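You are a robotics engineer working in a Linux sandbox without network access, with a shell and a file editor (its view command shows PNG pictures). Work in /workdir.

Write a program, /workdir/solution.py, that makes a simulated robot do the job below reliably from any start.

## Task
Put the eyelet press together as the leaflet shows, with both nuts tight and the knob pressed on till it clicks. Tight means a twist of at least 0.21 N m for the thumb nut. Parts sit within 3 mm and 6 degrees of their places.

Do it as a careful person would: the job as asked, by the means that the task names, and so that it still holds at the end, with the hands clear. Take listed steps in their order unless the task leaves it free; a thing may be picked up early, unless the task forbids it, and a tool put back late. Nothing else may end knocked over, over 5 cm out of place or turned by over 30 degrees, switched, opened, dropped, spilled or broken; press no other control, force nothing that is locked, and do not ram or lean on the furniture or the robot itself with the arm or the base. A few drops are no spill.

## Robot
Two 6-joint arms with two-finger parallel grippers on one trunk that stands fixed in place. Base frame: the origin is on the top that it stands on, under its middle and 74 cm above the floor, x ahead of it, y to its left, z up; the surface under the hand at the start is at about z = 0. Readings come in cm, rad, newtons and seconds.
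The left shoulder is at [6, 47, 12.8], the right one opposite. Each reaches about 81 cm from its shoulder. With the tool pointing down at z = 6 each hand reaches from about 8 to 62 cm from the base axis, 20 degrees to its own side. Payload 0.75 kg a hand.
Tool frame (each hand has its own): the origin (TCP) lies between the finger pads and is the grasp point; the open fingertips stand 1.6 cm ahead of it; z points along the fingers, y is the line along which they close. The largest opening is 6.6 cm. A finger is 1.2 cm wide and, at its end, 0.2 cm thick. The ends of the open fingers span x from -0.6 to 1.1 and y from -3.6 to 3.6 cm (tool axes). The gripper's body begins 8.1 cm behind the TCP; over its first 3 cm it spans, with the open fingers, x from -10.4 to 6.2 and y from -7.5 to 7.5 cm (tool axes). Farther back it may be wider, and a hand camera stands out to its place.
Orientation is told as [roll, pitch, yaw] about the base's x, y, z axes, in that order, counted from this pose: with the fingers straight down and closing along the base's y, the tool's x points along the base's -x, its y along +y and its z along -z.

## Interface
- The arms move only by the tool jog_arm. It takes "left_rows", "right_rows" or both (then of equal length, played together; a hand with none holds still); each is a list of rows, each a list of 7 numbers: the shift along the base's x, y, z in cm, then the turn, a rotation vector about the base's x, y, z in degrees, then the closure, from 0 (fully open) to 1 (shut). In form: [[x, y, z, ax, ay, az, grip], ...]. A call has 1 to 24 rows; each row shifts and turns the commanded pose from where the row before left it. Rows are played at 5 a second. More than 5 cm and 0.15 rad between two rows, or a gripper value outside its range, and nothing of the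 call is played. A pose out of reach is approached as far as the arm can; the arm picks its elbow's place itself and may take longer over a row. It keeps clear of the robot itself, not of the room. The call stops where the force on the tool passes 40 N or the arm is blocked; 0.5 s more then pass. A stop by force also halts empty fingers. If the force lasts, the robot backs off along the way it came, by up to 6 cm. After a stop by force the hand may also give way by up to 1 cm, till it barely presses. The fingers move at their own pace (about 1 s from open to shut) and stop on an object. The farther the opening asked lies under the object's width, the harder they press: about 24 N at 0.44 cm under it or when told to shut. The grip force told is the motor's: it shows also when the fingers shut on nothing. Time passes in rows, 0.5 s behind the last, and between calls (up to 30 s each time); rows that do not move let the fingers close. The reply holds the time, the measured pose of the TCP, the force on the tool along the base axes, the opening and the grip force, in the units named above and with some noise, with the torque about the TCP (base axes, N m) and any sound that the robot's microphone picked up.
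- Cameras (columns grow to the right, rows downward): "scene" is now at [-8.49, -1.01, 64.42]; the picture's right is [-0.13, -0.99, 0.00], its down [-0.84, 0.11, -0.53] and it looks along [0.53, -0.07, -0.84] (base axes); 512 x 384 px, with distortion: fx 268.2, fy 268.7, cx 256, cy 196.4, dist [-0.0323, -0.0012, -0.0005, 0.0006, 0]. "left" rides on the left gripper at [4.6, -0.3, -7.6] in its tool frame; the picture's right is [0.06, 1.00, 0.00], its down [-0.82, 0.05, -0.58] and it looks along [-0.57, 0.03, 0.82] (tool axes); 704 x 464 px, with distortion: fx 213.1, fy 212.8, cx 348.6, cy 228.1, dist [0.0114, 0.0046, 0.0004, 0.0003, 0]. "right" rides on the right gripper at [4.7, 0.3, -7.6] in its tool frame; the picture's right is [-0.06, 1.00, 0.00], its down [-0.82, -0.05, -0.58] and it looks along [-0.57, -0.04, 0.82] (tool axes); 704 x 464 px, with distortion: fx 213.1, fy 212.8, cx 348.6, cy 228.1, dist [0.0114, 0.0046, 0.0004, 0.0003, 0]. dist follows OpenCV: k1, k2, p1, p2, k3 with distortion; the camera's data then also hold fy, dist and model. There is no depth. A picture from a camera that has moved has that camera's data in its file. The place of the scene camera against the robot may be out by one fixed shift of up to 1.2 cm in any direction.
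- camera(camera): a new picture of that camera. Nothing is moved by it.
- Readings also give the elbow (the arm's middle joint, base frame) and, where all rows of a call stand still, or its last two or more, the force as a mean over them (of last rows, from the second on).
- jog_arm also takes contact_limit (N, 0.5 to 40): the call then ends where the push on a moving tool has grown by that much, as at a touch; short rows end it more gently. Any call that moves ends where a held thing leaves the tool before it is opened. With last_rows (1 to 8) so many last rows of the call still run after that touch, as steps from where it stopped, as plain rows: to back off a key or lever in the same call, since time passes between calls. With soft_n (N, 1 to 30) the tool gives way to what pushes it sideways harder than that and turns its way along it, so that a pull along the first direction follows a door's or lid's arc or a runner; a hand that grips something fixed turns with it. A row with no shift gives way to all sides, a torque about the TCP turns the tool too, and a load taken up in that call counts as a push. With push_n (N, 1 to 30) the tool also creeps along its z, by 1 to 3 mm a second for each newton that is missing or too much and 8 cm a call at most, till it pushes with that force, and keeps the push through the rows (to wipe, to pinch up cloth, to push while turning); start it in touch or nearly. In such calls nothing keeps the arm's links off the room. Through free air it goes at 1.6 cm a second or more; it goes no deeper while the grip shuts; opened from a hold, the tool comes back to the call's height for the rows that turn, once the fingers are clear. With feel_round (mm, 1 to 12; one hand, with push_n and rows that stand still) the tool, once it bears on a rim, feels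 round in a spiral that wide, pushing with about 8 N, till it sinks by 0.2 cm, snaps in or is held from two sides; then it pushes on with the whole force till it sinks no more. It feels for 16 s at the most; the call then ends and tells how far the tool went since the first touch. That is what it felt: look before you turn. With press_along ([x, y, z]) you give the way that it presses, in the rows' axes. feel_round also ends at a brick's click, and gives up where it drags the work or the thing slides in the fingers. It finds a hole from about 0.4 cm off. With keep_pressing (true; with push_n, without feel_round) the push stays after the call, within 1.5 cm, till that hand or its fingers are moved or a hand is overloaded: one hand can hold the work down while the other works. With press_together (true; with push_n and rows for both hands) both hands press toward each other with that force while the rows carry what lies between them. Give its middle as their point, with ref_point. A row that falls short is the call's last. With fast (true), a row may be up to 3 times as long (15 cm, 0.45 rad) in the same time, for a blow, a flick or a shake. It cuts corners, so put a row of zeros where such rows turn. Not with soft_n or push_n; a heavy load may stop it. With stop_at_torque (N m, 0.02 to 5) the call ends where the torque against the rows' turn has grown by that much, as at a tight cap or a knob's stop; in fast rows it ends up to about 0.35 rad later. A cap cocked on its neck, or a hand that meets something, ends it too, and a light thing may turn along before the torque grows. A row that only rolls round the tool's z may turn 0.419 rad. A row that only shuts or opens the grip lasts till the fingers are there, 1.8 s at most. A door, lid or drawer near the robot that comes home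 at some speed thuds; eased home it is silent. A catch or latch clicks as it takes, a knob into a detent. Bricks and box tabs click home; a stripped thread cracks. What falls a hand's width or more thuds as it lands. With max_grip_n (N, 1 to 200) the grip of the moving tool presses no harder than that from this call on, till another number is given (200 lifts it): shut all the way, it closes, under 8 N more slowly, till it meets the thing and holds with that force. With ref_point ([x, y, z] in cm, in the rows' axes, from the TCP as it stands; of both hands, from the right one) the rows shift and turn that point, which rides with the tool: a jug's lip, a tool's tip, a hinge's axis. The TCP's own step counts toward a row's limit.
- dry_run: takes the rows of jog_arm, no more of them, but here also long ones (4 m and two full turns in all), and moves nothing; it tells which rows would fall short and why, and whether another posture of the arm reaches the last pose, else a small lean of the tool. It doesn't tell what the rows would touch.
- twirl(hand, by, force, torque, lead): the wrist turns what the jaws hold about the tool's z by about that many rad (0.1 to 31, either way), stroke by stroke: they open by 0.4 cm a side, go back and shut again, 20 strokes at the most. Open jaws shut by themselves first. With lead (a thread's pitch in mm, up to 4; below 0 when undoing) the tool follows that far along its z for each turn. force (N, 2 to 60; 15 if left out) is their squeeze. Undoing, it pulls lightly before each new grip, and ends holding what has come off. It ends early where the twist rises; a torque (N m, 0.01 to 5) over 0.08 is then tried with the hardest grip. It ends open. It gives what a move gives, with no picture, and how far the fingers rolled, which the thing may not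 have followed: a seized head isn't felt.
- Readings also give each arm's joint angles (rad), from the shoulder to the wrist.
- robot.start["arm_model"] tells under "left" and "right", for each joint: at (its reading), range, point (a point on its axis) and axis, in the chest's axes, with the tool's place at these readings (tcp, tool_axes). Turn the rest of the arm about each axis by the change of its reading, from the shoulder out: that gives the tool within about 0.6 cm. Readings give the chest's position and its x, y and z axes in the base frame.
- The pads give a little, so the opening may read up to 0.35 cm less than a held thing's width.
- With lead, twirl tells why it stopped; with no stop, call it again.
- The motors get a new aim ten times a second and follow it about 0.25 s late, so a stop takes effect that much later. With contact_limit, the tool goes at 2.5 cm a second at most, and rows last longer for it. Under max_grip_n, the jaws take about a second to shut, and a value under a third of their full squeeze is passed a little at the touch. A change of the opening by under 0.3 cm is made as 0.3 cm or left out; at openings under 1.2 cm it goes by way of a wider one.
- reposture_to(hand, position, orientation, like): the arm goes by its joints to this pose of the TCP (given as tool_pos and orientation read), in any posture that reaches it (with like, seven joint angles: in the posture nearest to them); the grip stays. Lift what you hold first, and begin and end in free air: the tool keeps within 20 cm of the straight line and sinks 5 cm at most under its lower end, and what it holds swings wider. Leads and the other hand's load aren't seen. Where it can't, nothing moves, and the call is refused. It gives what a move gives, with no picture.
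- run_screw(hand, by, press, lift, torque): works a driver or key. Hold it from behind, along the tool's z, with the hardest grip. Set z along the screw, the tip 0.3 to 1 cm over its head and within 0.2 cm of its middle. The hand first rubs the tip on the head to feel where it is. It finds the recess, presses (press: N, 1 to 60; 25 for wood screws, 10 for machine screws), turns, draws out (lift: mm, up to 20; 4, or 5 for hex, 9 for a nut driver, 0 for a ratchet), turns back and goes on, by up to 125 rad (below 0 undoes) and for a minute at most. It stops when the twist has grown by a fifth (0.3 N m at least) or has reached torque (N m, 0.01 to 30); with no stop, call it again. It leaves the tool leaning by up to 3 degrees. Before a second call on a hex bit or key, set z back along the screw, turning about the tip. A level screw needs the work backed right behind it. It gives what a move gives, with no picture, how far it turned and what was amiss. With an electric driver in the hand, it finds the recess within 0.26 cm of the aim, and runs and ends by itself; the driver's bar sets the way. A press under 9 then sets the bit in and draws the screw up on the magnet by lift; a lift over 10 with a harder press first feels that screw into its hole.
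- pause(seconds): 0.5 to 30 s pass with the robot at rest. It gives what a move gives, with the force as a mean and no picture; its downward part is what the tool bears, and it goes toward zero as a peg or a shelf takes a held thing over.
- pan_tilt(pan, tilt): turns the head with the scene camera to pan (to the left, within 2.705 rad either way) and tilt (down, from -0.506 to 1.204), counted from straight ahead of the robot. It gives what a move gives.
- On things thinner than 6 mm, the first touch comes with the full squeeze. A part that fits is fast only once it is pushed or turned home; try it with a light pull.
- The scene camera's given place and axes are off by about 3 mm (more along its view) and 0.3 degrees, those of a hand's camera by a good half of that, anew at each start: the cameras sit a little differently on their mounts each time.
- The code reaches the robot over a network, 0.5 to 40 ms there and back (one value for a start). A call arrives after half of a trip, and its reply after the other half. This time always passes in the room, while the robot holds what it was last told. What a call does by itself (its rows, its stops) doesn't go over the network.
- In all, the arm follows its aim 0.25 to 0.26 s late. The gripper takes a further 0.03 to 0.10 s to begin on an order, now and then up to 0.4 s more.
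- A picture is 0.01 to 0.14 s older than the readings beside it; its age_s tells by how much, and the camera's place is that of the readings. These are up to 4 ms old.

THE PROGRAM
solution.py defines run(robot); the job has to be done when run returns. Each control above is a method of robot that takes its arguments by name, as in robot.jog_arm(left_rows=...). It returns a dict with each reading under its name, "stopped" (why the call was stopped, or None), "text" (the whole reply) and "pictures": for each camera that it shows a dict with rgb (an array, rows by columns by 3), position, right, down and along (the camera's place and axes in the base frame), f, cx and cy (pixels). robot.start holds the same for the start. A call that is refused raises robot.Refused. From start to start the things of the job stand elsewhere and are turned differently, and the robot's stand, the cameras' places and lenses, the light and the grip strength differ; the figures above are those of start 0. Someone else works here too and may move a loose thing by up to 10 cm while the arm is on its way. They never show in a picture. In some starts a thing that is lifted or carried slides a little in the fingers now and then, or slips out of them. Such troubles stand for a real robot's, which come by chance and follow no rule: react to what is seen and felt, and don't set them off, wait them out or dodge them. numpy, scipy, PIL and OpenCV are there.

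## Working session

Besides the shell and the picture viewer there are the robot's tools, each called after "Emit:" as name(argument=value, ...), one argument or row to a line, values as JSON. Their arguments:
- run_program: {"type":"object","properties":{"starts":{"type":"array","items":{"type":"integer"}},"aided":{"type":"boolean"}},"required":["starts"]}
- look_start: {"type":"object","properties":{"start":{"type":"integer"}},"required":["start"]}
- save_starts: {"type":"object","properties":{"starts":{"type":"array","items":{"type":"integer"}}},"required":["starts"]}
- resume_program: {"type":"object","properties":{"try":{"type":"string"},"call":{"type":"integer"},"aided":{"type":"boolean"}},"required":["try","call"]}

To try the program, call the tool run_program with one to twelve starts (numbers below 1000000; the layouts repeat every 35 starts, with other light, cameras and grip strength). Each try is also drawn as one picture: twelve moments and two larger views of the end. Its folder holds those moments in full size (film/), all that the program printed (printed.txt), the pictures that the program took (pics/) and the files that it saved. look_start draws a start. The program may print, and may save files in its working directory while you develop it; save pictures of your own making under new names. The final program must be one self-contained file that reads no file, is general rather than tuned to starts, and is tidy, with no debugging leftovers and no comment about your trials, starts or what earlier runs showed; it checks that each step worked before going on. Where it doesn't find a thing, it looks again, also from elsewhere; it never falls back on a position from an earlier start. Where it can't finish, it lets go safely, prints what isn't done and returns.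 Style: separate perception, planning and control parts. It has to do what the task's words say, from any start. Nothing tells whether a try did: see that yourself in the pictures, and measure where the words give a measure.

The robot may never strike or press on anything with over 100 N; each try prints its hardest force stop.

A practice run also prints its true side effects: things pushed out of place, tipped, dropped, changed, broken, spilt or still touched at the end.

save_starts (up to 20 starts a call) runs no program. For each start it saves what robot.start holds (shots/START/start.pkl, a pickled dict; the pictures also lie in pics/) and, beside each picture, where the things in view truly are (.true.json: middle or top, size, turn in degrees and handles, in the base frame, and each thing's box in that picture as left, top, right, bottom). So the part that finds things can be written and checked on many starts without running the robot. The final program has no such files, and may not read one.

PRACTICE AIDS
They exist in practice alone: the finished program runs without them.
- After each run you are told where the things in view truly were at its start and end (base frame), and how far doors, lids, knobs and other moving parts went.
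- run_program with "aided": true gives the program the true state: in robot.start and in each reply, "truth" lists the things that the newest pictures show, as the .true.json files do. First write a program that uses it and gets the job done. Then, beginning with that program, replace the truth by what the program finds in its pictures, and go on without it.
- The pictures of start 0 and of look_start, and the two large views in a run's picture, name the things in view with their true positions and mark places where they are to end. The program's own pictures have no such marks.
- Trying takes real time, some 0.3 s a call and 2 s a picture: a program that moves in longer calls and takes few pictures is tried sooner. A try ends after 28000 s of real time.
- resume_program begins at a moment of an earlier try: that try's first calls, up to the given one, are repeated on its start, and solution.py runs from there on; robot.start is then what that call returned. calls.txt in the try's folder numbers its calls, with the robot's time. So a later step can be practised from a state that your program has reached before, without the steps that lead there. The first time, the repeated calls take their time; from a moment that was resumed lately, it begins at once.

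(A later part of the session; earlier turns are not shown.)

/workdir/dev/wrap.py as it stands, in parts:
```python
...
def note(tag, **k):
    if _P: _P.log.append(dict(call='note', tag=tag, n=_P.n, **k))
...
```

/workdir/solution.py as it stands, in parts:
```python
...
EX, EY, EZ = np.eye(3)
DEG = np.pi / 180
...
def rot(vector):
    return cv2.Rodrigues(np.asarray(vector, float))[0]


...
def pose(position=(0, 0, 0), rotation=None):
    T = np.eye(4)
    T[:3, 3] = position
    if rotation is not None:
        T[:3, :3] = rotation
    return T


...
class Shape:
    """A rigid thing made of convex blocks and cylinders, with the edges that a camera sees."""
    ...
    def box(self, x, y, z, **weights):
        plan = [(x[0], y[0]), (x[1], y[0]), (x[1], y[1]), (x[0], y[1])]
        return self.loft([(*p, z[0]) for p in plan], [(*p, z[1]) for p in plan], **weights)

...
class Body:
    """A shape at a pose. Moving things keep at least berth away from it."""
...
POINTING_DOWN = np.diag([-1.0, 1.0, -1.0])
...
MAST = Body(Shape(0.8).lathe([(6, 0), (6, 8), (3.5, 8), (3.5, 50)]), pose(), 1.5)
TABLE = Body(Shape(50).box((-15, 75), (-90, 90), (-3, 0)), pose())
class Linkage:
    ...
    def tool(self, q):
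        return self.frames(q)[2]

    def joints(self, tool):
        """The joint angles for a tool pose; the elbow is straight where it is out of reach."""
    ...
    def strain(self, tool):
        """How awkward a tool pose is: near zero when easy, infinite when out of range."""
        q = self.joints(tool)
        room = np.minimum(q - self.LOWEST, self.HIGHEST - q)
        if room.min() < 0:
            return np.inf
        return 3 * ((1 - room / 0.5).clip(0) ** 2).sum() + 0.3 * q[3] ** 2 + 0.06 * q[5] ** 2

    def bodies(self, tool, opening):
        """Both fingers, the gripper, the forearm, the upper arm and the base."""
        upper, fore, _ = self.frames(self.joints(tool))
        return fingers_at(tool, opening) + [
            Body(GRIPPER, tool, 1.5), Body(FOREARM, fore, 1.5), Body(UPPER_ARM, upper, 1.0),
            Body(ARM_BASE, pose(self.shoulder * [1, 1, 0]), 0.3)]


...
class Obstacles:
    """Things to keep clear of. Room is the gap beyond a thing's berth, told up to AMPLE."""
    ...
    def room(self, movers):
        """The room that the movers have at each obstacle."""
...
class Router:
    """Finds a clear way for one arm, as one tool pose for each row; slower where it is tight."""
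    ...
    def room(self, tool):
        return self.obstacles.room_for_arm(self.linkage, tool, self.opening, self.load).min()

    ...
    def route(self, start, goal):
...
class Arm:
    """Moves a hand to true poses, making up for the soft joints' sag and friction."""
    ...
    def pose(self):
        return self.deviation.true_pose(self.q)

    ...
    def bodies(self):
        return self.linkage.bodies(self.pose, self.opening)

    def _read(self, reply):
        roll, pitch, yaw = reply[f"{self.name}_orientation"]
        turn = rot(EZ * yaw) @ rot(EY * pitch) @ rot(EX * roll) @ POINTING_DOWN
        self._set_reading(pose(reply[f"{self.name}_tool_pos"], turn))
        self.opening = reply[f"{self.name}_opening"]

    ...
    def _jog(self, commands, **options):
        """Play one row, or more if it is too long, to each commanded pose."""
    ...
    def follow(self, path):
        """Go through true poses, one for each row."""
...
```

```bash
cd /workdir && cat src/c_robot.py src/d_vision.py
```

```text
# ======================================================================================
# The robot: kinematics and bulk of an arm.
# ======================================================================================

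FULL_OPENING = 6.6
FINGERTIP = 1.6
POINTING_DOWN = np.diag([-1.0, 1.0, -1.0])


@lru_cache(maxsize=None)
def finger_shape(side):
    def section(x0, x1, inner, thickness, z):
        y0, y1 = side * inner, side * (inner + thickness)
        return [(x0, y0, z), (x1, y0, z), (x1, y1, z), (x0, y1, z)]

    tip, root = section(-0.2, 0.805, 0.014, 0.17, 1.617), section(-2.2, 1.936, 0.566, 2.057, -4)
    knuckle, slide = section(-2.8, 3.2, 0.7, 2.1, -5.6), section(-2.8, 2.8, 0.7, 2.1, -8.1)
    return (Shape(0.1).loft(tip, root, crease=0).loft(root, knuckle, weight=0)
            .loft(knuckle, slide, weight=0))


def fingers_at(tool, opening):
    return [Body(finger_shape(side), tool @ pose(side * opening / 2 * EY), 1.2) for side in (-1, 1)]


GRIPPER = (Shape(0.8).box((-2.3, 2.1), (-7.5, 7.5), (-11, -8.1))
           .box((2, 6.2), (-0.9, 0.9), (-9.8, -7.6)).box((-10.6, -6), (-2.2, 2.2), (-13.7, -9))
           .box((-6, -3), (-1.5, 1.5), (-12.5, -10.3)).box((-3.6, 2.4), (-2.8, 2.8), (-22, -11)))
FOREARM = Shape(0.8).box((-2, 32), (-3.5, 3.5), (-3, 3)).box((-4, 4), (-5.5, 5.5), (-3, 3))
UPPER_ARM = Shape(0.8).box((-2.5, 2.5), (-3, 3), (0, 33)).box((-3, 3), (-5.5, 5.5), (-5, 6))
ARM_BASE = (Shape(0.8).lathe([(10.5, 0), (10.5, 1.2), (7, 1.2), (7, 8)])
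            .box((-20, -6), (-6, 6), (0, 5)))
MAST = Body(Shape(0.8).lathe([(6, 0), (6, 8), (3.5, 8), (3.5, 50)]), pose(), 1.5)
TABLE = Body(Shape(50).box((-15, 75), (-90, 90), (-3, 0)), pose())


class Linkage:
    """The six joints of one arm, in the posture with the elbow up and the wrist bent down."""

    UPPER, BEND, FORE, HAND = 30.585, 0.196, 30.0, 20.0
    LOWEST = np.array([-3.0, -1.7, 0.5, -2.9, 0.2, -2.95])
    HIGHEST = np.array([3.0, 1.17, 2.95, 2.9, 2.14, 2.95])
    FLANGE = rot(EY * np.pi / 2)

    def __init__(self, side):
        self.shoulder = np.array([6, 47 * side, 12.79])

    def frames(self, q):
        """The poses of upper arm, forearm and tool."""
        waist = rot(EZ * q[0])
        upper = pose(self.shoulder, waist @ rot(EY * q[1]))
        elbow = apply(upper, self.UPPER * np.array([math.sin(self.BEND), 0, math.cos(self.BEND)]))
        fore = pose(elbow, waist @ rot(EY * (q[1] + q[2] - np.pi / 2)))
        hand = fore[:3, :3] @ rot(EX * q[3]) @ rot(EY * q[4]) @ rot(EX * q[5])
        tcp = apply(fore, self.FORE * EX) + self.HAND * hand[:, 0]
        return upper, fore, pose(tcp, hand @ self.FLANGE)

    def tool(self, q):
        return self.frames(q)[2]

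    def joints(self, tool):
        """The joint angles for a tool pose; the elbow is straight where it is out of reach."""
        x, y, z = tool[:3, 3] - self.HAND * tool[:3, 2] - self.shoulder
        waist, out = math.atan2(y, x), math.hypot(x, y)
        a, b = self.UPPER, self.FORE
        c = min(max(math.hypot(out, z), 1.0), a + b - 1e-6)
        lift = math.atan2(out, z) - math.acos((a * a + c * c - b * b) / (2 * a * c)) - self.BEND
        elbow = np.pi - math.acos((a * a + b * b - c * c) / (2 * a * b)) + self.BEND
        fore = rot(EZ * waist) @ rot(EY * (lift + elbow - np.pi / 2))
        m = fore.T @ tool[:3, :3] @ self.FLANGE.T
        return np.array([waist, lift, elbow, math.atan2(m[1, 0], -m[2, 0]),
                         math.atan2(math.hypot(m[1, 0], m[2, 0]), m[0, 0]),
                         math.atan2(m[0, 1], m[0, 2])])

    def jacobian(self, q):
        here = self.tool(q)
        return np.array([gap(here, self.tool(q + 1e-3 * e)) / 1e-3 for e in np.eye(6)]).T

    def strain(self, tool):
        """How awkward a tool pose is: near zero when easy, infinite when out of range."""
        q = self.joints(tool)
        room = np.minimum(q - self.LOWEST, self.HIGHEST - q)
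        if room.min() < 0:
            return np.inf
        return 3 * ((1 - room / 0.5).clip(0) ** 2).sum() + 0.3 * q[3] ** 2 + 0.06 * q[5] ** 2

    def bodies(self, tool, opening):
        """Both fingers, the gripper, the forearm, the upper arm and the base."""
        upper, fore, _ = self.frames(self.joints(tool))
        return fingers_at(tool, opening) + [
            Body(GRIPPER, tool, 1.5), Body(FOREARM, fore, 1.5), Body(UPPER_ARM, upper, 1.0),
            Body(ARM_BASE, pose(self.shoulder * [1, 1, 0]), 0.3)]


# ======================================================================================
# Perception, first half: fitting known shapes to the edges in pictures.
# ======================================================================================

def spread(shift, turn):
    """The covariance of a pose, from its standard deviations in cm and degrees."""
    return np.diag(np.r_[np.broadcast_to(shift, 3), np.broadcast_to(turn, 3) * DEG] ** 2)


def camera_pose(picture):
    u, _, v = np.linalg.svd(np.c_[picture["right"], picture["down"], picture["along"]])
    return pose(picture["position"], u @ v)


class View:
    """One picture. Its camera sits at mount on a carrier, whose pose can be refined."""

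    DIRECTIONS = 8

    def __init__(self, picture, carrier, mount, blinds):
        self.pose, self.mount = carrier, mount
        self.blinds = blinds    # the parts of the robot that may be in the way
        self.focal = np.array([picture["f"], picture.get("fy", picture["f"])])
        self.centre = np.array([picture["cx"], picture["cy"]]) - 0.5
        self.dist = np.asarray(picture.get("dist", np.zeros(5)), float)
        self.rgb = np.asarray(picture["rgb"])
        self.size = np.array(self.rgb.shape[1::-1])

    @property
    def camera(self):
        return self.pose @ self.mount

    @property
    def eye(self):
        return self.camera[:3, 3]

    @cached_property
    def image(self):
        return cv2.GaussianBlur(self.rgb.astype(np.float32), (0, 0), 0.6)

    @cached_property
    def edge_distance(self):
        """For each direction of edge, every pixel's distance from one, in quarter pixels."""
        soft = cv2.GaussianBlur(np.sqrt(self.image + 10) * 16, (0, 0), 0.6)
        dx, dy = (cv2.Sobel(soft, -1, *order) for order in ((1, 0), (0, 1)))
        edges = cv2.Canny((8 * dx).astype(np.int16), (8 * dy).astype(np.int16), 110, 220,
                          L2gradient=True) > 0
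        doubled = np.arctan2(2 * (dx * dy)[edges].sum(1), (dx * dx - dy * dy)[edges].sum(1))
        maps = []
        for i in range(self.DIRECTIONS):
            free = np.ones(edges.shape, np.uint8)
            free[edges] = np.cos(doubled - 2 * np.pi * i / self.DIRECTIONS) < 0.55
            maps.append(cv2.distanceTransform(free, cv2.DIST_L2, 3))
        return (4 * np.array(maps)).clip(0, 255).astype(np.uint8)

    def project(self, points):
        """Pixels of world points; far outside the picture for points behind the camera."""
        local = apply(inv(self.camera), points)
        flat = local[..., :2] / np.maximum(local[..., 2:], 1e-3)
        r2 = np.minimum((flat ** 2).sum(-1, keepdims=True), 6)
        k1, k2, p1, p2, _ = self.dist
        skew = 2 * flat.clip(-3, 3) @ [[p2], [p1]]
        return (flat * (1 + k1 * r2 + k2 * r2 ** 2 + skew) + r2 * [p2, p1]) * self.focal + self.centre

    def slopes(self, points):
        """How each point's pixel changes as the point moves: n x 2 x 3."""
        camera = self.camera
        local = apply(inv(camera), points)[:, :, None]
        axes = camera[:3, :3].T
        return self.focal[:, None] * (axes[:2] - local[:, :2] / local[:, 2:] * axes[2]) / local[:, 2:]

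    def on_level(self, pixel, z):
        """The point at height z that a pixel shows."""
        bent = (np.asarray(pixel, float) - self.centre) / self.focal
        flat = cv2.undistortPoints(bent.reshape(1, 1, 2), np.eye(3), self.dist).ravel()
        ray = self.camera[:3, :3] @ np.r_[flat, 1]
        return self.eye + ray * (z - self.eye[2]) / min(ray[2], -1e-3)

    def shows(self, points, scenery):
        """Which points lie in the picture with nothing known in front of them."""
        pixels, eye = self.project(points), self.eye
        seen = ((pixels > 3) & (pixels < self.size - 4)).all(1)
        for bodies, grow in ((self.blinds[:2], 0.08), (self.blinds[2:], 0.5), (scenery, -0.02)):
            for body in bodies:
                if seen.any():
                    seen[seen] = ~body.hides(eye, points[seen], grow)
        return seen

    def find_edges(self, pixels, normals, reach):
        """The offset of the likeliest edge along each normal, and how distinct it is (0 to 1)."""
        steps = np.arange(-reach - 1, reach + 1.01, 0.5)
        at = (pixels[:, None] + normals[:, None] * steps[:, None]).astype(np.float32)
        profile = cv2.remap(self.image, at[..., 0], at[..., 1], cv2.INTER_CUBIC,
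                            borderMode=cv2.BORDER_REPLICATE)
        contrast = norm(profile[:, 2:] - profile[:, :-2], axis=2)
        before, here, after = contrast[:, :-2], contrast[:, 1:-1], contrast[:, 2:]
        steps = steps[2:-2]
        merit = ((here > before) & (here >= after)) * np.sqrt(here) * np.exp(-(steps / reach) ** 2)
        best = np.arange(len(pixels)), merit.argmax(1)
        bend = np.minimum(before[best] - 2 * here[best] + after[best], -1e-6)
        offset = steps[best[1]] + (0.25 * (before[best] - after[best]) / bend).clip(-0.5, 0.5)
        return offset, ((here[best] - 3) / 12).clip(0, 1) * (merit[best] > 0)


class Outline:
    """The edges of some bodies that one view shows, kept in the frame of the first body."""

    def __init__(self, view, bodies, scenery, step=3.0):
        self.view, self.anchor = view, bodies[0]
        found = []
        for body in bodies:
            points, tangents, outward, weights = body.shape.contour(body.local(view.eye))
            R = body.pose[:3, :3]
            found.append(np.c_[apply(body.pose, points), body.shape.spacing * tangents @ R.T,
                               outward @ R.T, weights])
        found = np.vstack(found)
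        length = norm(view.project(found[:, :3] + found[:, 3:6]) - view.project(found[:, :3]), axis=1)
        found = found[np.diff(np.floor(np.cumsum(np.minimum(length / step, 1))), prepend=0) > 0]
        others = [body for body in scenery if body not in bodies]
        found = found[view.shows(found[:, :3], [*bodies, *others])]
        R = self.anchor.pose[:3, :3]
        self.points, self.tangents = self.anchor.local(found[:, :3]), found[:, 3:6] @ R
        self.outward, self.weights = found[:, 6:9] @ R, found[:, 9]

    def __len__(self):
        return len(self.points)

    def in_picture(self, pivot=np.zeros(3)):
        """Pixels, normals, and the pixels' motion (n x 2 x 6) as the bodies move about a pivot."""
        points = apply(self.anchor.pose, self.points)
        slopes = self.view.slopes(points)
        along = np.einsum("nij,nj->ni", slopes, self.tangents @ self.anchor.pose[:3, :3].T)
        motion = np.concatenate([slopes, np.cross((points - pivot)[:, None], slopes)], axis=2)
        return self.view.project(points), unit(along[:, ::-1] * [1, -1]), motion

    def support(self):
        """The weight of the edges that the picture bears out, and that of all of them."""
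        offset, distinct = self.view.find_edges(*self.in_picture()[:2], 2.0)
        return np.array([self.weights @ (distinct * np.exp(-offset ** 2 / 2)), self.weights.sum()])


class Alignment:
    """Moves one thing, a view or a body, till the bodies' edges lie on those in the pictures."""

    def __init__(self, mover, views, bodies, scenery, covariance, step=3.0):
        self.mover, self.start, self.covariance = mover, mover.pose, covariance
        self.views, self.bodies, self.scenery, self.step = views, bodies, scenery, step
        self.sign = -1 if isinstance(mover, View) else 1
        self.information = np.zeros((6, 6))
        self.outlines = self._trace()

    def _trace(self):
        outlines = (Outline(view, self.bodies, self.scenery, self.step) for view in self.views)
        return [outline for outline in outlines if len(outline) > 3]

    def search(self, tries=600):
        """A wide search among random poses that narrows round the better ones."""
        if not self.outlines:
            return self
        root = np.linalg.cholesky(self.covariance)
        stride = 1 + sum(map(len, self.outlines)) // 220
        groups = []
        for outline in self.outlines:
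            pixels, normals, motion = (v[::stride] for v in outline.in_picture(self.start[:3, 3]))
            direction = np.arctan2(normals[:, 1], normals[:, 0]) / np.pi * View.DIRECTIONS
            groups.append((outline.view, pixels, np.rint(direction).astype(int) % View.DIRECTIONS,
                           self.sign * motion @ root, outline.weights[::stride]))
        total = sum(group[4].sum() for group in groups) + 5
        stiffness = sum(np.einsum("n,nij,nik->jk", g[4], g[3], g[3]) for g in groups) / total

        def merit(steps, blur):
            nearness = 1 / (1 + (np.arange(256, dtype=np.float32) / 4 / blur) ** 2)
            value = -0.003 * (steps ** 2).sum(1)
            for view, pixels, direction, motion, weights in groups:
                at = (pixels[:, :, None] + 0.5 + motion @ steps.T).astype(int)
                x, y = (at[:, i].clip(0, view.size[i] - 1) for i in range(2))
                value += weights @ nearness[view.edge_distance[direction[:, None], y, x]] / total
            return value

        random = np.random.default_rng(0)
        pool = np.zeros((1, 6))
        for stride_px, blur, kept in ((1e3, 4, 60), (5, 3, 40), (3, 2, 25), (2, 1.5, 12), (1, 1, 1)):
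            mutation = np.linalg.cholesky(np.linalg.inv(np.eye(6) + stiffness / stride_px ** 2))
            offspring = random.choice(pool, tries) + random.normal(size=(tries, 6)) @ mutation.T
            pool = np.vstack([pool, offspring])
            pool = pool[np.argsort(-merit(pool, blur))[:kept]]
        self.mover.pose = nudged(self.start, root @ pool[0])
        self.outlines = self._trace()
        return self

    def refine(self, reaches=(3, 2, 1.5)):
        """Robust least squares on edges found to a fraction of a pixel."""
        prior = np.linalg.inv(self.covariance)
        for reach in reaches if self.outlines else ():
            rows = []
            for outline in self.outlines:
                pixels, normals, motion = outline.in_picture(self.mover.pose[:3, 3])
                offset, distinct = outline.view.find_edges(pixels, normals, reach)
                rows.append(np.c_[self.sign * np.einsum("ni,nij->nj", normals, motion), offset,
                                  distinct * outline.weights])
            rows = np.vstack(rows)
            J, offset, step = rows[:, :6], rows[:, 6], np.zeros(6)
            pull = prior @ gap(self.mover.pose, self.start)
            for _ in range(4):
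                weights = rows[:, 7] / (1 + ((offset - J @ step) / (0.5 * reach)) ** 2) ** 2
                self.information = J.T @ (J * weights[:, None])
                step = np.linalg.solve(self.information + prior, J.T @ (weights * offset) + pull)
            self.mover.pose = nudged(self.mover.pose, step)
        return self

    @property
    def agreement(self):
        """The share of the edges that the pictures bear out."""
        borne, total = sum((outline.support() for outline in self.outlines), np.array([0, 3.0]))
        return borne / total


class Deviation:
    """How a hand's true pose differs from its readings, learnt from the hand's pictures.

    The state holds an offset for each joint, a shift of the whole arm against the bed, and a
    remainder that holds near the present pose only.
    """

    REMAINDER = spread(0.1, 0.2)

    def __init__(self, linkage):
        self.linkage = linkage
        self.state = np.zeros(15)
        self.covariance = np.diag(np.r_[DEG * np.array([0.8, 0.8, 0.8, 2, 2, 3]), 0.7, 0.7, 0.2,
                                        np.zeros(6)] ** 2)
        self.covariance[9:, 9:] = self.REMAINDER

    @property
    def _nudge(self):
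        return self.state[9:] + np.r_[self.state[6:9], 0, 0, 0]

    def true_pose(self, q):
        return nudged(self.linkage.tool(q + self.state[:6]), self._nudge)

    def joints_for(self, true_pose):
        return self.linkage.joints(nudged(true_pose, -self._nudge)) - self.state[:6]

    def travel(self, turned):
        """Let the remainder fade as the joints turn."""
        kept = np.r_[np.ones(9), np.full(6, math.exp(-turned / 0.5))]
        self.state *= kept
        self.covariance *= np.outer(kept, kept)
        self.covariance[9:, 9:] += (1 - kept[-1] ** 2) * self.REMAINDER

    def allow_slide(self, distance):
        """Allow for the board having slid on the table."""
        self.covariance[[0, 6, 7], [0, 6, 7]] += (distance * np.array([0.01, 1, 1])) ** 2

    def _effect(self, q):
        return np.hstack([self.linkage.jacobian(q + self.state[:6]), np.eye(6)[:, :3], np.eye(6)])

    def doubt(self, q):
        """The covariance of the true pose."""
        effect = self._effect(q)
        return effect @ self.covariance @ effect.T

    def learn(self, q, seen_pose, information):
        doubt = self.doubt(q)
        gain = self.covariance @ self._effect(q).T @ np.linalg.inv(doubt)
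        for _ in range(3):
            self.state += gain @ gap(self.true_pose(q), seen_pose)
        left = np.linalg.inv(np.linalg.inv(doubt) + information)
        self.covariance -= gain @ (doubt - left) @ gain.T
        self.covariance[9:, 9:] += spread(0.03, 0.06)
```

```bash
cd /workdir && cat src/f_plan.py src/g_control.py dev/x7.py dev/wrap.py dev/lib.py
```

```text
# ======================================================================================
# Planning: clear routes, grasps, and where the free hand watches from.
# ======================================================================================

class Mishap(Exception):
    """A step went otherwise than planned."""


class Obstacles:
    """Things to keep clear of. Room is the gap beyond a thing's berth, told up to AMPLE."""

    AMPLE = 3.0

    def __init__(self, bodies):
        self.bodies = bodies
        self.skeletons = [body.skeleton for body in bodies]
        self.reach = np.array([[body.berth + self.AMPLE] for body in bodies])
        self.low = np.array([points.min(0) for points in self.skeletons]) - self.reach
        self.high = np.array([points.max(0) for points in self.skeletons]) + self.reach

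    def room(self, movers):
        """The room that the movers have at each obstacle."""
        room = np.full(len(self.bodies), self.AMPLE)
        for mover in movers:
            points = mover.skeleton
            low, high = points.min(0), points.max(0)
            for i in np.flatnonzero(((high > self.low) & (low < self.high)).all(1)):
                body, theirs = self.bodies[i], self.skeletons[i]
                ours = points[((points > self.low[i]) & (points < self.high[i])).all(1)]
                theirs = theirs[((theirs > low - self.reach[i]) & (theirs < high + self.reach[i])).all(1)]
                for solid, near in ((body, ours), (mover, theirs)):
                    if len(near):
                        room[i] = min(room[i], solid.distance(near).min() - body.berth)
        return room

    def room_for_arm(self, linkage, tool, opening, load=None):
        """The same for an arm, with its own upper arm last. The load's pose is in tool axes."""
        *movers, upper_arm, _ = linkage.bodies(tool, opening)
        own = upper_arm.distance(np.vstack([body.corners for body in movers[:3]])).min() - 2.0
        if load:
            movers.append(Body(load.shape, tool @ load.pose))
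        return np.r_[self.room(movers), min(own, self.AMPLE)]


def between(A, B, share):
    return nudged(A, share * gap(A, B))


def drawn_in(linkage, tool, reach):
    """The tool pose drawn level toward the shoulder till the wrist is within reach of it."""
    wrist = tool[:3, 3] - linkage.HAND * tool[:3, 2] - linkage.shoulder
    excess = norm(wrist[:2]) - math.sqrt(max(reach ** 2 - wrist[2] ** 2, 20.0 ** 2))
    return shifted(tool, -max(excess, 0) * unit(wrist * [1, 1, 0]))


class Router:
    """Finds a clear way for one arm, as one tool pose for each row; slower where it is tight."""

    MARGIN = 1.2

    def __init__(self, linkage, obstacles, opening, load):
        self.linkage, self.obstacles, self.opening, self.load = linkage, obstacles, opening, load

    def room(self, tool):
        return self.obstacles.room_for_arm(self.linkage, tool, self.opening, self.load).min()

    def _ways_out(self, tool):
        ways = []
        for first in ([tool], [tool, shifted(tool, -5 * tool[:3, 2])]):
            ways.append(first)
            for height in (10, 16, 22, 28, 34):
                rise = height - first[-1][2, 3]
                if rise > 1:
                    high = drawn_in(self.linkage, shifted(first[-1], rise * EZ), 58.5)
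                    ways.append(first + [high])
        return ways + [way + [drawn_in(self.linkage, way[-1], 44)] for way in ways
                       if way[-1][2, 3] > 15]

    def _length(self, A, B):
        step = gap(A, B)
        return norm(step[:3]) + 10 * norm(step[3:])

    def _leg(self, A, B, needed):
        """The poses from A to B, or None if they come too near to something."""
        qa, qb = self.linkage.joints(A), self.linkage.joints(B)
        straight = norm(gap(A, B)[3:]) < 0.1 and abs(qa[0] - qb[0]) < 0.3
        shares = np.linspace(0, 1, 9)

        def at(share):
            return between(A, B, share) if straight else self.linkage.tool(qa + share * (qb - qa))

        steps = [gap(*pair) for pair in itertools.pairwise(map(at, shares))]
        lengths = np.cumsum([0] + [max(norm(s[:3]), 32 * norm(s[3:])) + 1e-6 for s in steps])
        poses, done, room = [], 0.0, self.room(A)
        while done < lengths[-1]:
            done += np.clip(1.0 + 1.3 * room, 1.0, 3.6 if self.load else 4.4)
            tool = at(np.interp(done, lengths, shares))
            room = self.room(tool)
            if room < needed(tool):
                return None
            poses.append(tool)
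        return poses

    def route(self, start, goal):
        ends = [(start, min(self.room(start), 0.1)), (goal, self.room(goal))]

        def needed(tool):
            return min(self.MARGIN, *(room - 0.15 + 0.1 * max(self._length(end, tool) - 4, 0)
                                      for end, room in ends))

        outs, ins = ([way for way in self._ways_out(end)
                      if all(self.linkage.strain(T) < np.inf for T in way[1:])]
                     for end in (start, goal))
        options = [list(itertools.pairwise(a + b[::-1])) for a in outs for b in ins]
        legs = {}
        for option in sorted(options, key=lambda pairs: sum(self._length(*p) + 1 for p in pairs)):
            keys = [A.tobytes() + B.tobytes() for A, B in option]
            if any(legs.get(key, []) is None for key in keys):
                continue
            for key, (A, B) in zip(keys, option):
                legs[key] = legs.get(key) or self._leg(A, B, needed)
                if legs[key] is None:
                    break
            else:
                return [tool for key in keys for tool in legs[key]]
        return None


# ======================================================================================
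# Control: one arm with its gripper and camera.
# ======================================================================================

class Arm:
    """Moves a hand to true poses, making up for the soft joints' sag and friction."""

    PLAY = np.array([5.5, 9.0, 7.5, 3.0, 2.0, 4.0]) / 1000

    def __init__(self, robot, name):
        self.robot, self.name = robot, name
        self.side = 1 if name == "left" else -1
        self.linkage = Linkage(self.side)
        self.deviation = Deviation(self.linkage)
        self.held, self.load = None, None
        self.q = None
        self._read(robot.start)
        self.closure = float(np.clip(1 - self.opening / FULL_OPENING, 0, 1))
        self._forget_command()
        self.read_mount = self.mount = None

    @property
    def pose(self):
        return self.deviation.true_pose(self.q)

    @property
    def bodies(self):
        return self.linkage.bodies(self.pose, self.opening)

    def _read(self, reply):
        roll, pitch, yaw = reply[f"{self.name}_orientation"]
        turn = rot(EZ * yaw) @ rot(EY * pitch) @ rot(EX * roll) @ POINTING_DOWN
        self._set_reading(pose(reply[f"{self.name}_tool_pos"], turn))
        self.opening = reply[f"{self.name}_opening"]

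    def _set_reading(self, reading):
        q = self.linkage.joints(reading)
        self.deviation.travel(0 if self.q is None else norm(q - self.q))
        self.q = q
        if self.held:
            self.held.pose = self.pose @ self.load.pose

    def _forget_command(self):
        self.command = self.linkage.tool(self.q)
        self.lags = np.array([-self.PLAY, self.PLAY])

    def _jog(self, commands, **options):
        """Play one row, or more if it is too long, to each commanded pose."""
        rows = []
        for command in commands:
            step = gap(self.command, command)
            count = int(max(norm(step[:3]) / 4.95, norm(step[3:]) / 0.149)) + 1
            rows += [np.r_[step[:3] / count, step[3:] / count / DEG, self.closure].tolist()] * count
            self.command = command
        for first in range(0, len(rows), 24):
            reply = self.robot.jog_arm(**{f"{self.name}_rows": rows[first:first + 24]}, **options)
            self._read(reply)
            if reply["stopped"]:
                self._forget_command()
                break
        return reply

    def follow(self, path):
        """Go through true poses, one for each row."""
        q, lag, commands = self.q, self.linkage.joints(self.command) - self.q, []
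        way = np.zeros(6)
        for tool in path:
            goal = self.deviation.joints_for(tool)
            way = np.where(np.abs(goal - q) > 0.001, np.sign(goal - q), way)
            q = np.where(np.abs(goal - q) > 0.001, goal, q)
            lag = np.select([way < 0, way > 0], self.lags, lag)
            commands.append(self.linkage.tool(goal + lag))
        reply = self._jog(commands)
        if reply["stopped"]:
            raise Mishap(reply["stopped"])
        self.lags += (way != 0) * (self.linkage.joints(self.command) - self.q - lag)

    def set_opening(self, opening):
        self.closure = float(np.clip(1 - opening / FULL_OPENING, 0, 1))
        self._jog([self.command])

    def take_picture(self):
        return self.robot.camera(camera=self.name)["pictures"][self.name]

    def calibrate_camera(self):
        """Find the camera's true place on the hand from the fingers in its picture."""
        picture = self.take_picture()
        self.read_mount = inv(self.linkage.tool(self.q)) @ camera_pose(picture)
        view = View(picture, self.read_mount, pose(), [])
        Alignment(view, [view], fingers_at(pose(), self.opening), [], spread(0.17, 0.17)).search().refine()
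        self.mount = view.pose

    def view(self, other):
        picture = self.take_picture()
        self._set_reading(camera_pose(picture) @ inv(self.read_mount))
        return View(picture, self.pose, self.mount, self.bodies[:2] + other.bodies + [MAST])
def down(p,yaw,tilt=0): return pose(p,rot(EZ*yaw*DEG)@rot(-EY*tilt*DEG)@POINTING_DOWN)
def run(robot):
    arms=[Arm(robot,'left'),Arm(robot,'right')]
    for a in arms: a.calibrate_camera()
    things=[TABLE,MAST,Body(Shape(2).box((10,40),(-16,10),(0,15.7)),pose())]
    def go(a,T):
        o=arms[a is arms[0]]; p=Router(a.linkage,Obstacles(things+o.bodies+a.bodies[-1:]),a.opening,None).route(a.pose,T)
        if p is None: print('no route',a.name,T[:3,3]); return False
        a.follow(p); note('arrive',arm=a.name,goal=T,pose=a.pose,q=a.q,lags=a.lags.copy()); return True
    for a in arms: go(a,down([20,a.side*50,24],-a.side*45))
    robot.pan_tilt(pan=0,tilt=1.05)
    pic=robot.camera(camera='scene')['pictures']['scene']; v=View(pic,camera_pose(pic),pose(),arms[0].bodies+arms[1].bodies)
    r,g,b=np.moveaxis(v.image+5,2,0); n,_,stats,cent=cv2.connectedComponentsWithStats(((b>1.35*r)&(b>1.15*g)).astype(np.uint8)); best=(0,None)
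    for s,c in list(zip(stats,cent))[1:]:
        if s[4]>300:
            bed=Body(bed_shape(),pose(v.on_level(c,3.1)-2.2*EZ)); best=max(best,(Alignment(bed,[v],[bed],[],spread((1.5,1.5,.6),(.3,.3,5))).search().refine().agreement,bed),key=lambda t:t[0])
    bed=best[1]; print(best[0],bed.pose[:3,3],yaw_of(bed.pose)); bed.pose=pose([*bed.pose[:2,3],.9],rot(EZ*yaw_of(bed.pose))); board=Body(board_shape(),bed.pose)
    things[2:]=[bed,board,Body(leaflet_shape(),bed.pose@pose([23,0,-.9]),1.5)]; note('bed',pose=bed.pose)
    for a,spots in zip(arms,([(-10,36),(12,36),(12,20),(-10,20),(-8,6)],[(-12,-36),(12,-36),(12,-20),(10,-4),(-10,-4),(-10,-20)])):
        for x,y in spots:
            T=down(apply(bed.pose,[x,y,20.5]),-a.side*80,10 if abs(y)>10 else 20)
            if a.linkage.strain(T)==np.inf: print('unreachable',x,y); continue
            if go(a,T):
                v=a.view(arms[a is arms[0]]); f=Alignment(v,[v],[bed,board],[],a.deviation.doubt(a.q),5).search().refine(); d=gap(a.pose,v.pose)
                a.deviation.learn(a.q,v.pose,f.information); note('view',arm=a.name,pose=v.pose,mount=v.mount,d=d,agreement=f.agreement,arms=[(b.pose,b.opening) for b in arms])
        go(a,down([20,a.side*50,24],-a.side*45))


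# ---------------------------------------------------------------- development only
import pickle as _pickle, time as _time, traceback as _tb
class _Proxy:
    def __init__(s, robot):
        s._r = robot; s.Refused = robot.Refused; s.start = robot.start; s.log = [dict(call='start', kw={}, r=s._pack(robot.start), t=_time.time())]; s.n = 0
    def _pack(s, r):
        r = dict(r)
        if r.get('pictures'):
            r['pictures'] = {k: {**p, 'rgb': cv2.imencode('.png', p['rgb'])[1]} for k, p in r['pictures'].items()}
        return r
    def __getattr__(s, name):
        f = getattr(s._r, name)
        def g(**kw):
            t = _time.time(); s.n += 1
            r = f(**kw); s.log.append(dict(call=name, n=s.n, kw=kw, r=s._pack(r), t=t, dt=_time.time() - t)); return r
        return g
_P = None
def note(tag, **k):
    if _P: _P.log.append(dict(call='note', tag=tag, n=_P.n, **k))
_run = run
def run(robot):
    global _P
    _P = _Proxy(robot); t0 = _time.time()
    np.set_printoptions(precision=2, suppress=True, linewidth=200)
    try: _run(_P)
    except Exception: print(_tb.format_exc()[-1500:])
    finally:
        print('real %.0f s, in calls %.0f s, %d calls' % (_time.time() - t0, sum(e.get('dt', 0) for e in _P.log), _P.n))
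        _pickle.dump(_P.log, open('log.pkl', 'wb'))
import glob,pickle,json,time,sys,os
for _f in sorted(glob.glob('/workdir/src/[a-y]_*.py')): exec(compile(open(_f).read(),_f,'exec'))
from PIL import Image
from scipy.spatial.transform import Rotation as Rot
np.set_printoptions(precision=2,suppress=True,linewidth=200)
def tp(r,h): return pose(r[h+'_tool_pos'],Rot.from_euler('xyz',r[h+'_orientation']).as_matrix()@POINTING_DOWN)
def draw(view,bodies,scenery=(),sc=2,crop=None,at=None,flip=True):
    im=cv2.resize(view.rgb,None,fx=sc,fy=sc,interpolation=cv2.INTER_CUBIC)
    for k,b in enumerate(bodies):
        o=Outline(view,[b],list(bodies)+list(scenery),max(1.5,6/sc))
        if not len(o): continue
        for p in (o.in_picture()[0]+0.5)*sc-0.5: cv2.circle(im,(int(round(p[0])),int(round(p[1]))),1 if sc>1.6 else 0,(255,0,255) if k==0 else (0,255,0),-1)
    if crop:
        c=view.project(bodies[0].middle if at is None else at)*sc; im=cv2.getRectSubPix(im,crop,(float(c[0]),float(c[1])))
    return np.ascontiguousarray(im[::-1,::-1]) if flip and view.size[0]==704 else im
def label(im,t):
    im=np.ascontiguousarray(im); cv2.putText(im,t,(3,14),0,.5,(0,0,0),3); cv2.putText(im,t,(3,14),0,.5,(255,255,0),1); return im
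def sheet(ims,cols,name='a'):
    h=max(i.shape[0] for i in ims); w=max(i.shape[1] for i in ims); M=np.zeros((h*((len(ims)+cols-1)//cols),w*min(cols,len(ims)),3),np.uint8)
    for k,i in enumerate(ims): M[h*(k//cols):h*(k//cols)+i.shape[0],w*(k%cols):w*(k%cols)+i.shape[1]]=i
    Image.fromarray(M).save(f'/workdir/view/{name}.png')
def load(run): return pickle.load(open(glob.glob(f'/workdir/runs/{run}*/log.pkl')[0],'rb'))
def unpic(e):
    p=dict(next(iter(e['r']['pictures'].values()))); p['rgb']=cv2.imdecode(p['rgb'],-1); return p
KINDS={k.name:k for k in (EDGE_GUIDE,BOTTOM_DIE,SPRING,RAM,TOP_DIE,HEAD,NUT,PLUNGER,LEVER,PIN,KNOB)}
LK=[Linkage(1),Linkage(-1)]
def survey_set(d):
    log=pickle.load(open(d+'/log.pkl','rb')); s=int(d.split('start')[1]); views=[]
    for e in log:
        if e['call']=='camera': last=e
        if e.get('tag')=='bed': B=e['pose']; sc=unpic(last)
        if e.get('tag')=='view':
            i=int(e['arm']=='right'); bod=[LK[k].bodies(*e['arms'][k]) for k in (0,1)]
            v=View(unpic(last),e['pose'],e['mount'],bod[i][:2]+bod[i][4:]+bod[1-i]+[MAST]); v.name=e['arm']; views.append(v)
    th=json.load(open(f'/workdir/shots/{s%35}/pics/000_scene.true.json'))['things']; bd=[t for t in th if t['name']=='bottom die'][0]['centre']; W=B@inv(pose([bd[0]-3,bd[1]-16,.9]))
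    truth=[(KINDS[t['name']],apply(W,t['centre']),t['tilt'],t['yaw']) for t in th if t['name'] in KINDS]
    return s,B,sc,views,truth
SURVEYS=sorted(glob.glob('/workdir/runs/01[56]_*'))
```

View /workdir/start0/pics/000_scene.png

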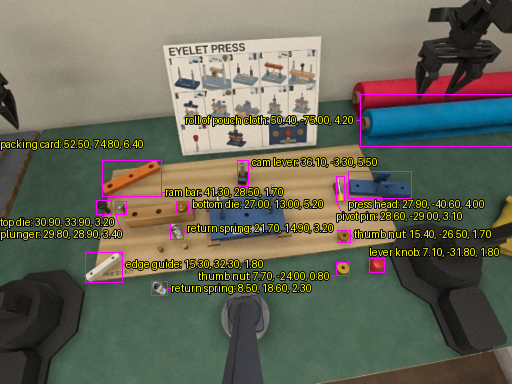

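```bash
cd /workdir && cat dev/t14.py; cat shots/0/pics/000_scene.true.json | head -c 5000; ls runs; ls shots/0 shots/0/pics
```

```text
exec(open('/workdir/dev/lib.py').read())
import collections
D=collections.defaultdict(list)
for d in SURVEYS:
    s,B,sc,views,truth=survey_set(d); fx=[Body(bed_shape(),B),Body(board_shape(),B)]; parts=[]
    for k,c,t,y in truth:
        if t<3 or k is PIN:
            R=rot(EZ*(y+90)*DEG)@(tipped(-117) if k is PIN else np.eye(3)); parts.append(Part(k,pose(c-R@k.shape.middle,R)))
    g=apply(B,np.array([(x,y,0.02) for x in np.arange(-11,21,1.5) for y in np.arange(-37,37,1.5)]))
    m=apply(B,np.array([(x,y,-.88) for x in np.arange(-25,-13,1.5) for y in np.arange(-35,35,1.5)]))
    for v in views:
        def col(P):
            P=P[v.shows(P,fx+parts)]; u=np.rint(v.project(P)).astype(int); return v.image[u[:,1],u[:,0]]
        w=col(g); ref=np.median(w,0); D['ref'].append(ref[None]+0); f=lambda c:np.log((c/ref*[190,155,110]+8))
        D['wood'].append(f(w)); D['mat'].append(f(col(m)))
        D['block'].append(f(col(apply(B,np.array([(x,y,z) for y in np.arange(14,30) for x,z in ((1.1,1),(1.1,3),(4.9,1),(4.9,3),(1.7,4.05))]+[(-11.6,y,-.45) for y in range(-30,30)])))))
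        for p in parts:
            if norm(v.eye-p.middle)>42: continue
            P=p.middle+np.random.uniform(-1,1,(300,3))*p.shape.radius; t=p.shape.entry(p.local(v.eye),p.local(P),-.25); k=t<9
            if k.any():
                P=P[k]; t=p.shape.entry(p.local(v.eye),p.local(P),.01); D[p.kind.name].append(f(col(v.eye+(P-v.eye)*t[:,None])))
r=np.vstack(D.pop('ref')); print(r.mean(0),r.min(0),r.max(0))
ims=[]
for k,c in D.items():
    c=np.vstack(c); u=c[:,0]-c[:,1]; w=c[:,2]-c[:,1]; im=np.full((360,360,3),255,np.uint8)
    for t in np.arange(-2,2.1,.5): cv2.line(im,(int(140+t*130),0),(int(140+t*130),360),(200,200,200) if t else (0,0,0)); cv2.line(im,(0,int(120-t*130)),(360,int(120-t*130)),(200,200,200) if t else (0,0,0))
    im[(120-w*130).astype(int).clip(0,359),(140+u*130).astype(int).clip(0,359)]=(np.exp(c)*.7).clip(0,255); ims.append(label(im,k))
    print(k.ljust(14),np.percentile(u,[1,10,50,90,99]),np.percentile(w,[1,10,50,90,99]),np.percentile(np.exp(c[:,1]),[1,10,50,90,99]).round())
sheet(ims,5)
{"time_s": 0.0, "things": [{"name": "bottom die", "centre": [27.0, 13.0, 5.2], "size": [2.8, 2.8, 3.4], "yaw": -90.0, "tilt": 0, "foot_top_z": [3.5, 6.9], "box": [176, 201, 188, 213]}, {"name": "edge guide", "centre": [15.3, 32.3, 1.8], "size": [8.4, 1.4, 1.8], "yaw": -54.0, "tilt": 0, "foot_top_z": [0.9, 2.7], "box": [85, 252, 122, 282]}, {"name": "return spring", "centre": [21.7, 14.9, 3.2], "size": [2.3, 2.3, 4.6], "yaw": 108.0, "tilt": 0, "foot_top_z": [0.9, 5.5], "box": [170, 223, 183, 239]}, {"name": "return spring", "centre": [8.5, 18.6, 2.3], "size": [2.3, 2.3, 4.6], "yaw": 45.0, "tilt": 0, "foot_top_z": [0.0, 4.6], "box": [151, 281, 167, 295]}, {"name": "ram bar", "centre": [41.3, 28.5, 1.7], "size": [16.4, 3.2, 1.6], "yaw": -64.0, "tilt": 0, "foot_top_z":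 [0.9, 2.5], "box": [102, 160, 161, 196]}, {"name": "top die", "centre": [30.9, 33.9, 3.2], "size": [2.4, 2.4, 4.6], "yaw": 144.0, "tilt": 0, "foot_top_z": [0.9, 5.5], "box": [96, 200, 111, 214]}, {"name": "press head", "centre": [27.9, -40.6, 4.0], "size": [16.4, 4.2, 6.2], "yaw": 79.0, "tilt": 0, "foot_top_z": [0.9, 7.1], "box": [348, 171, 411, 198]}, {"name": "plunger", "centre": [29.8, 28.9, 3.4], "size": [2.1, 2.1, 5.0], "yaw": 144.0, "tilt": 0, "foot_top_z": [0.9, 5.9], "box": [115, 201, 126, 214]}, {"name": "cam lever", "centre": [36.1, -3.3, 5.5], "size": [4.0, 2.5, 9.2], "yaw": 162.0, "tilt": 0, "foot_top_z": [0.9, 10.1], "box": [237, 160, 248, 186]}, {"name": "pivot pin", "centre": [28.6, -29.0, 3.1], "size": [1.6, 1.6, 6.5], "yaw": -92.0, "tilt": 117, "foot_top_z": [0.9, 5.3], "box": [336, 176, 344, 201]}, {"name": "thumb nut", "centre": [15.4, -26.5, 1.7], "size": [2.8, 2.8, 1.5], "yaw": 1.0, "tilt": 0, "foot_top_z": [0.9, 2.4], "box": [337, 230, 350, 242]}, {"name": "thumb nut", "centre": [7.7, -24.0, 0.8], "size": [2.8, 2.8, 1.5], "yaw": -30.0, "tilt": 0, "foot_top_z": [0.0, 1.5], "box": [336, 262, 349, 275]}, {"name": "lever knob", "centre": [7.1, -31.8, 1.8], "size": [3.0, 3.0, 3.6], "yaw": 28.0, "tilt": 0, "foot_top_z": [0.0, 3.6], "box": [369, 258, 384, 272]}, {"name": "packing card", "centre": [52.5, 74.8, 6.4], "size": [16.0, 11.0, 0.2], "yaw": 0.0, "tilt": 89, "foot_top_z": [0.9, 11.9], "box": [-11, 139, -1, 153]}, {"name": "roll of pouch cloth", "centre": [50.4, -75.0, 4.2], "size": [9.6, 60.8, 8.4], "yaw": -180.0, "tilt": 0, "foot_top_z": [0.0, 8.4], "box": [360, 94, 524, 146]}, {"name": "packing card", "centre": [52.5, 78.4, 6.4], "size": [16.0, 11.0, 0.2], "yaw": 0.0, "tilt": 89, "foot_top_z": [0.9, 11.9]}]}002_start1
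004_start0
005_start0
006_start0
007_start0
008_start0
009_start0
010_start0
010_start1
010_start4
011_start4
012_start4
013_start4
014_start0
015_start9
016_start1
016_start12
016_start13
016_start18
016_start2
016_start24
016_start26
016_start31
016_start33
016_start34
016_start4
016_start7
shots/0:
pics
start.pkl

shots/0/pics:
000_left.json
000_left.png
000_left.true.json
000_right.json
000_right.png
000_right.true.json
000_scene.json
000_scene.png
000_scene.true.json
```

```bash
cd /workdir && cat > dev/x8.py <<'EOF'
from scipy.spatial.transform import Rotation as Rot
def down(p,yaw,tilt=0): return pose(p,rot(EZ*yaw*DEG)@rot(-EY*tilt*DEG)@POINTING_DOWN)
def run(robot):
    arms=[Arm(robot,'left'),Arm(robot,'right')]
    things=[TABLE,MAST,Body(Shape(2).box((10,40),(-20,14),(0,16.5)),pose()),Body(Shape(2).box((15,70),(-90,90),(0,11)),pose()),Body(Shape(2).box((-15,70),(-36,36),(0,11)),pose()),Body(Shape(2).box((43,70),(-35,32),(0,28)),pose())]
    def go(a,T):
        o=arms[a is arms[0]]; r=Router(a.linkage,Obstacles(things+o.bodies+a.bodies[-1:]),a.opening,None)
        if a.linkage.strain(T)>4 or r.room(T)<2.5: return False
        p=r.route(a.pose,T)
        if p is None: return False
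        a.follow(p); return True
    for a in arms:
        r=robot.reposture_to(hand=a.name,position=list(robot.start[a.name+'_tool_pos']),orientation=list(robot.start[a.name+'_orientation'])); print(r['text'][:200]); q=a.q; a._read(r); print((a.q-q)*1000)
    for a in arms: go(a,down([25,a.side*52,26],-a.side*30))
    rng=np.random.default_rng(int(arms[0].q[1]*1e5)%1000)
    for a in arms:
        n=0
        while n<22:
            R=rot(np.r_[rng.normal(size=2)*.5,0])@rot(EZ*rng.uniform(-3,3))@POINTING_DOWN
            T=pose([rng.uniform(5,45),a.side*rng.uniform(-8,45),rng.uniform(15,30)],R)
            if not go(a,T): continue
            n+=1; note('arrive',arm=a.name,q=a.q,c=a.command,goal=T)
            q=a.linkage.joints(a.command); s=rng.choice([-1,1],6)
            for sg in (1,-1):
                q0=a.linkage.joints(a.command); q1=q+sg*s*.025; b=a.q
                a._jog([a.linkage.tool(q0+(q1-q0)*t) for t in (.5,.85,1)]); note('edge',arm=a.name,q=a.q,c=a.command,s=sg*s,b=b)
        go(a,down([25,a.side*52,26],-a.side*30))
EOF
cat src/[a-y]_*.py dev/x8.py dev/wrap.py > solution.py
```

```text
(no output)
```

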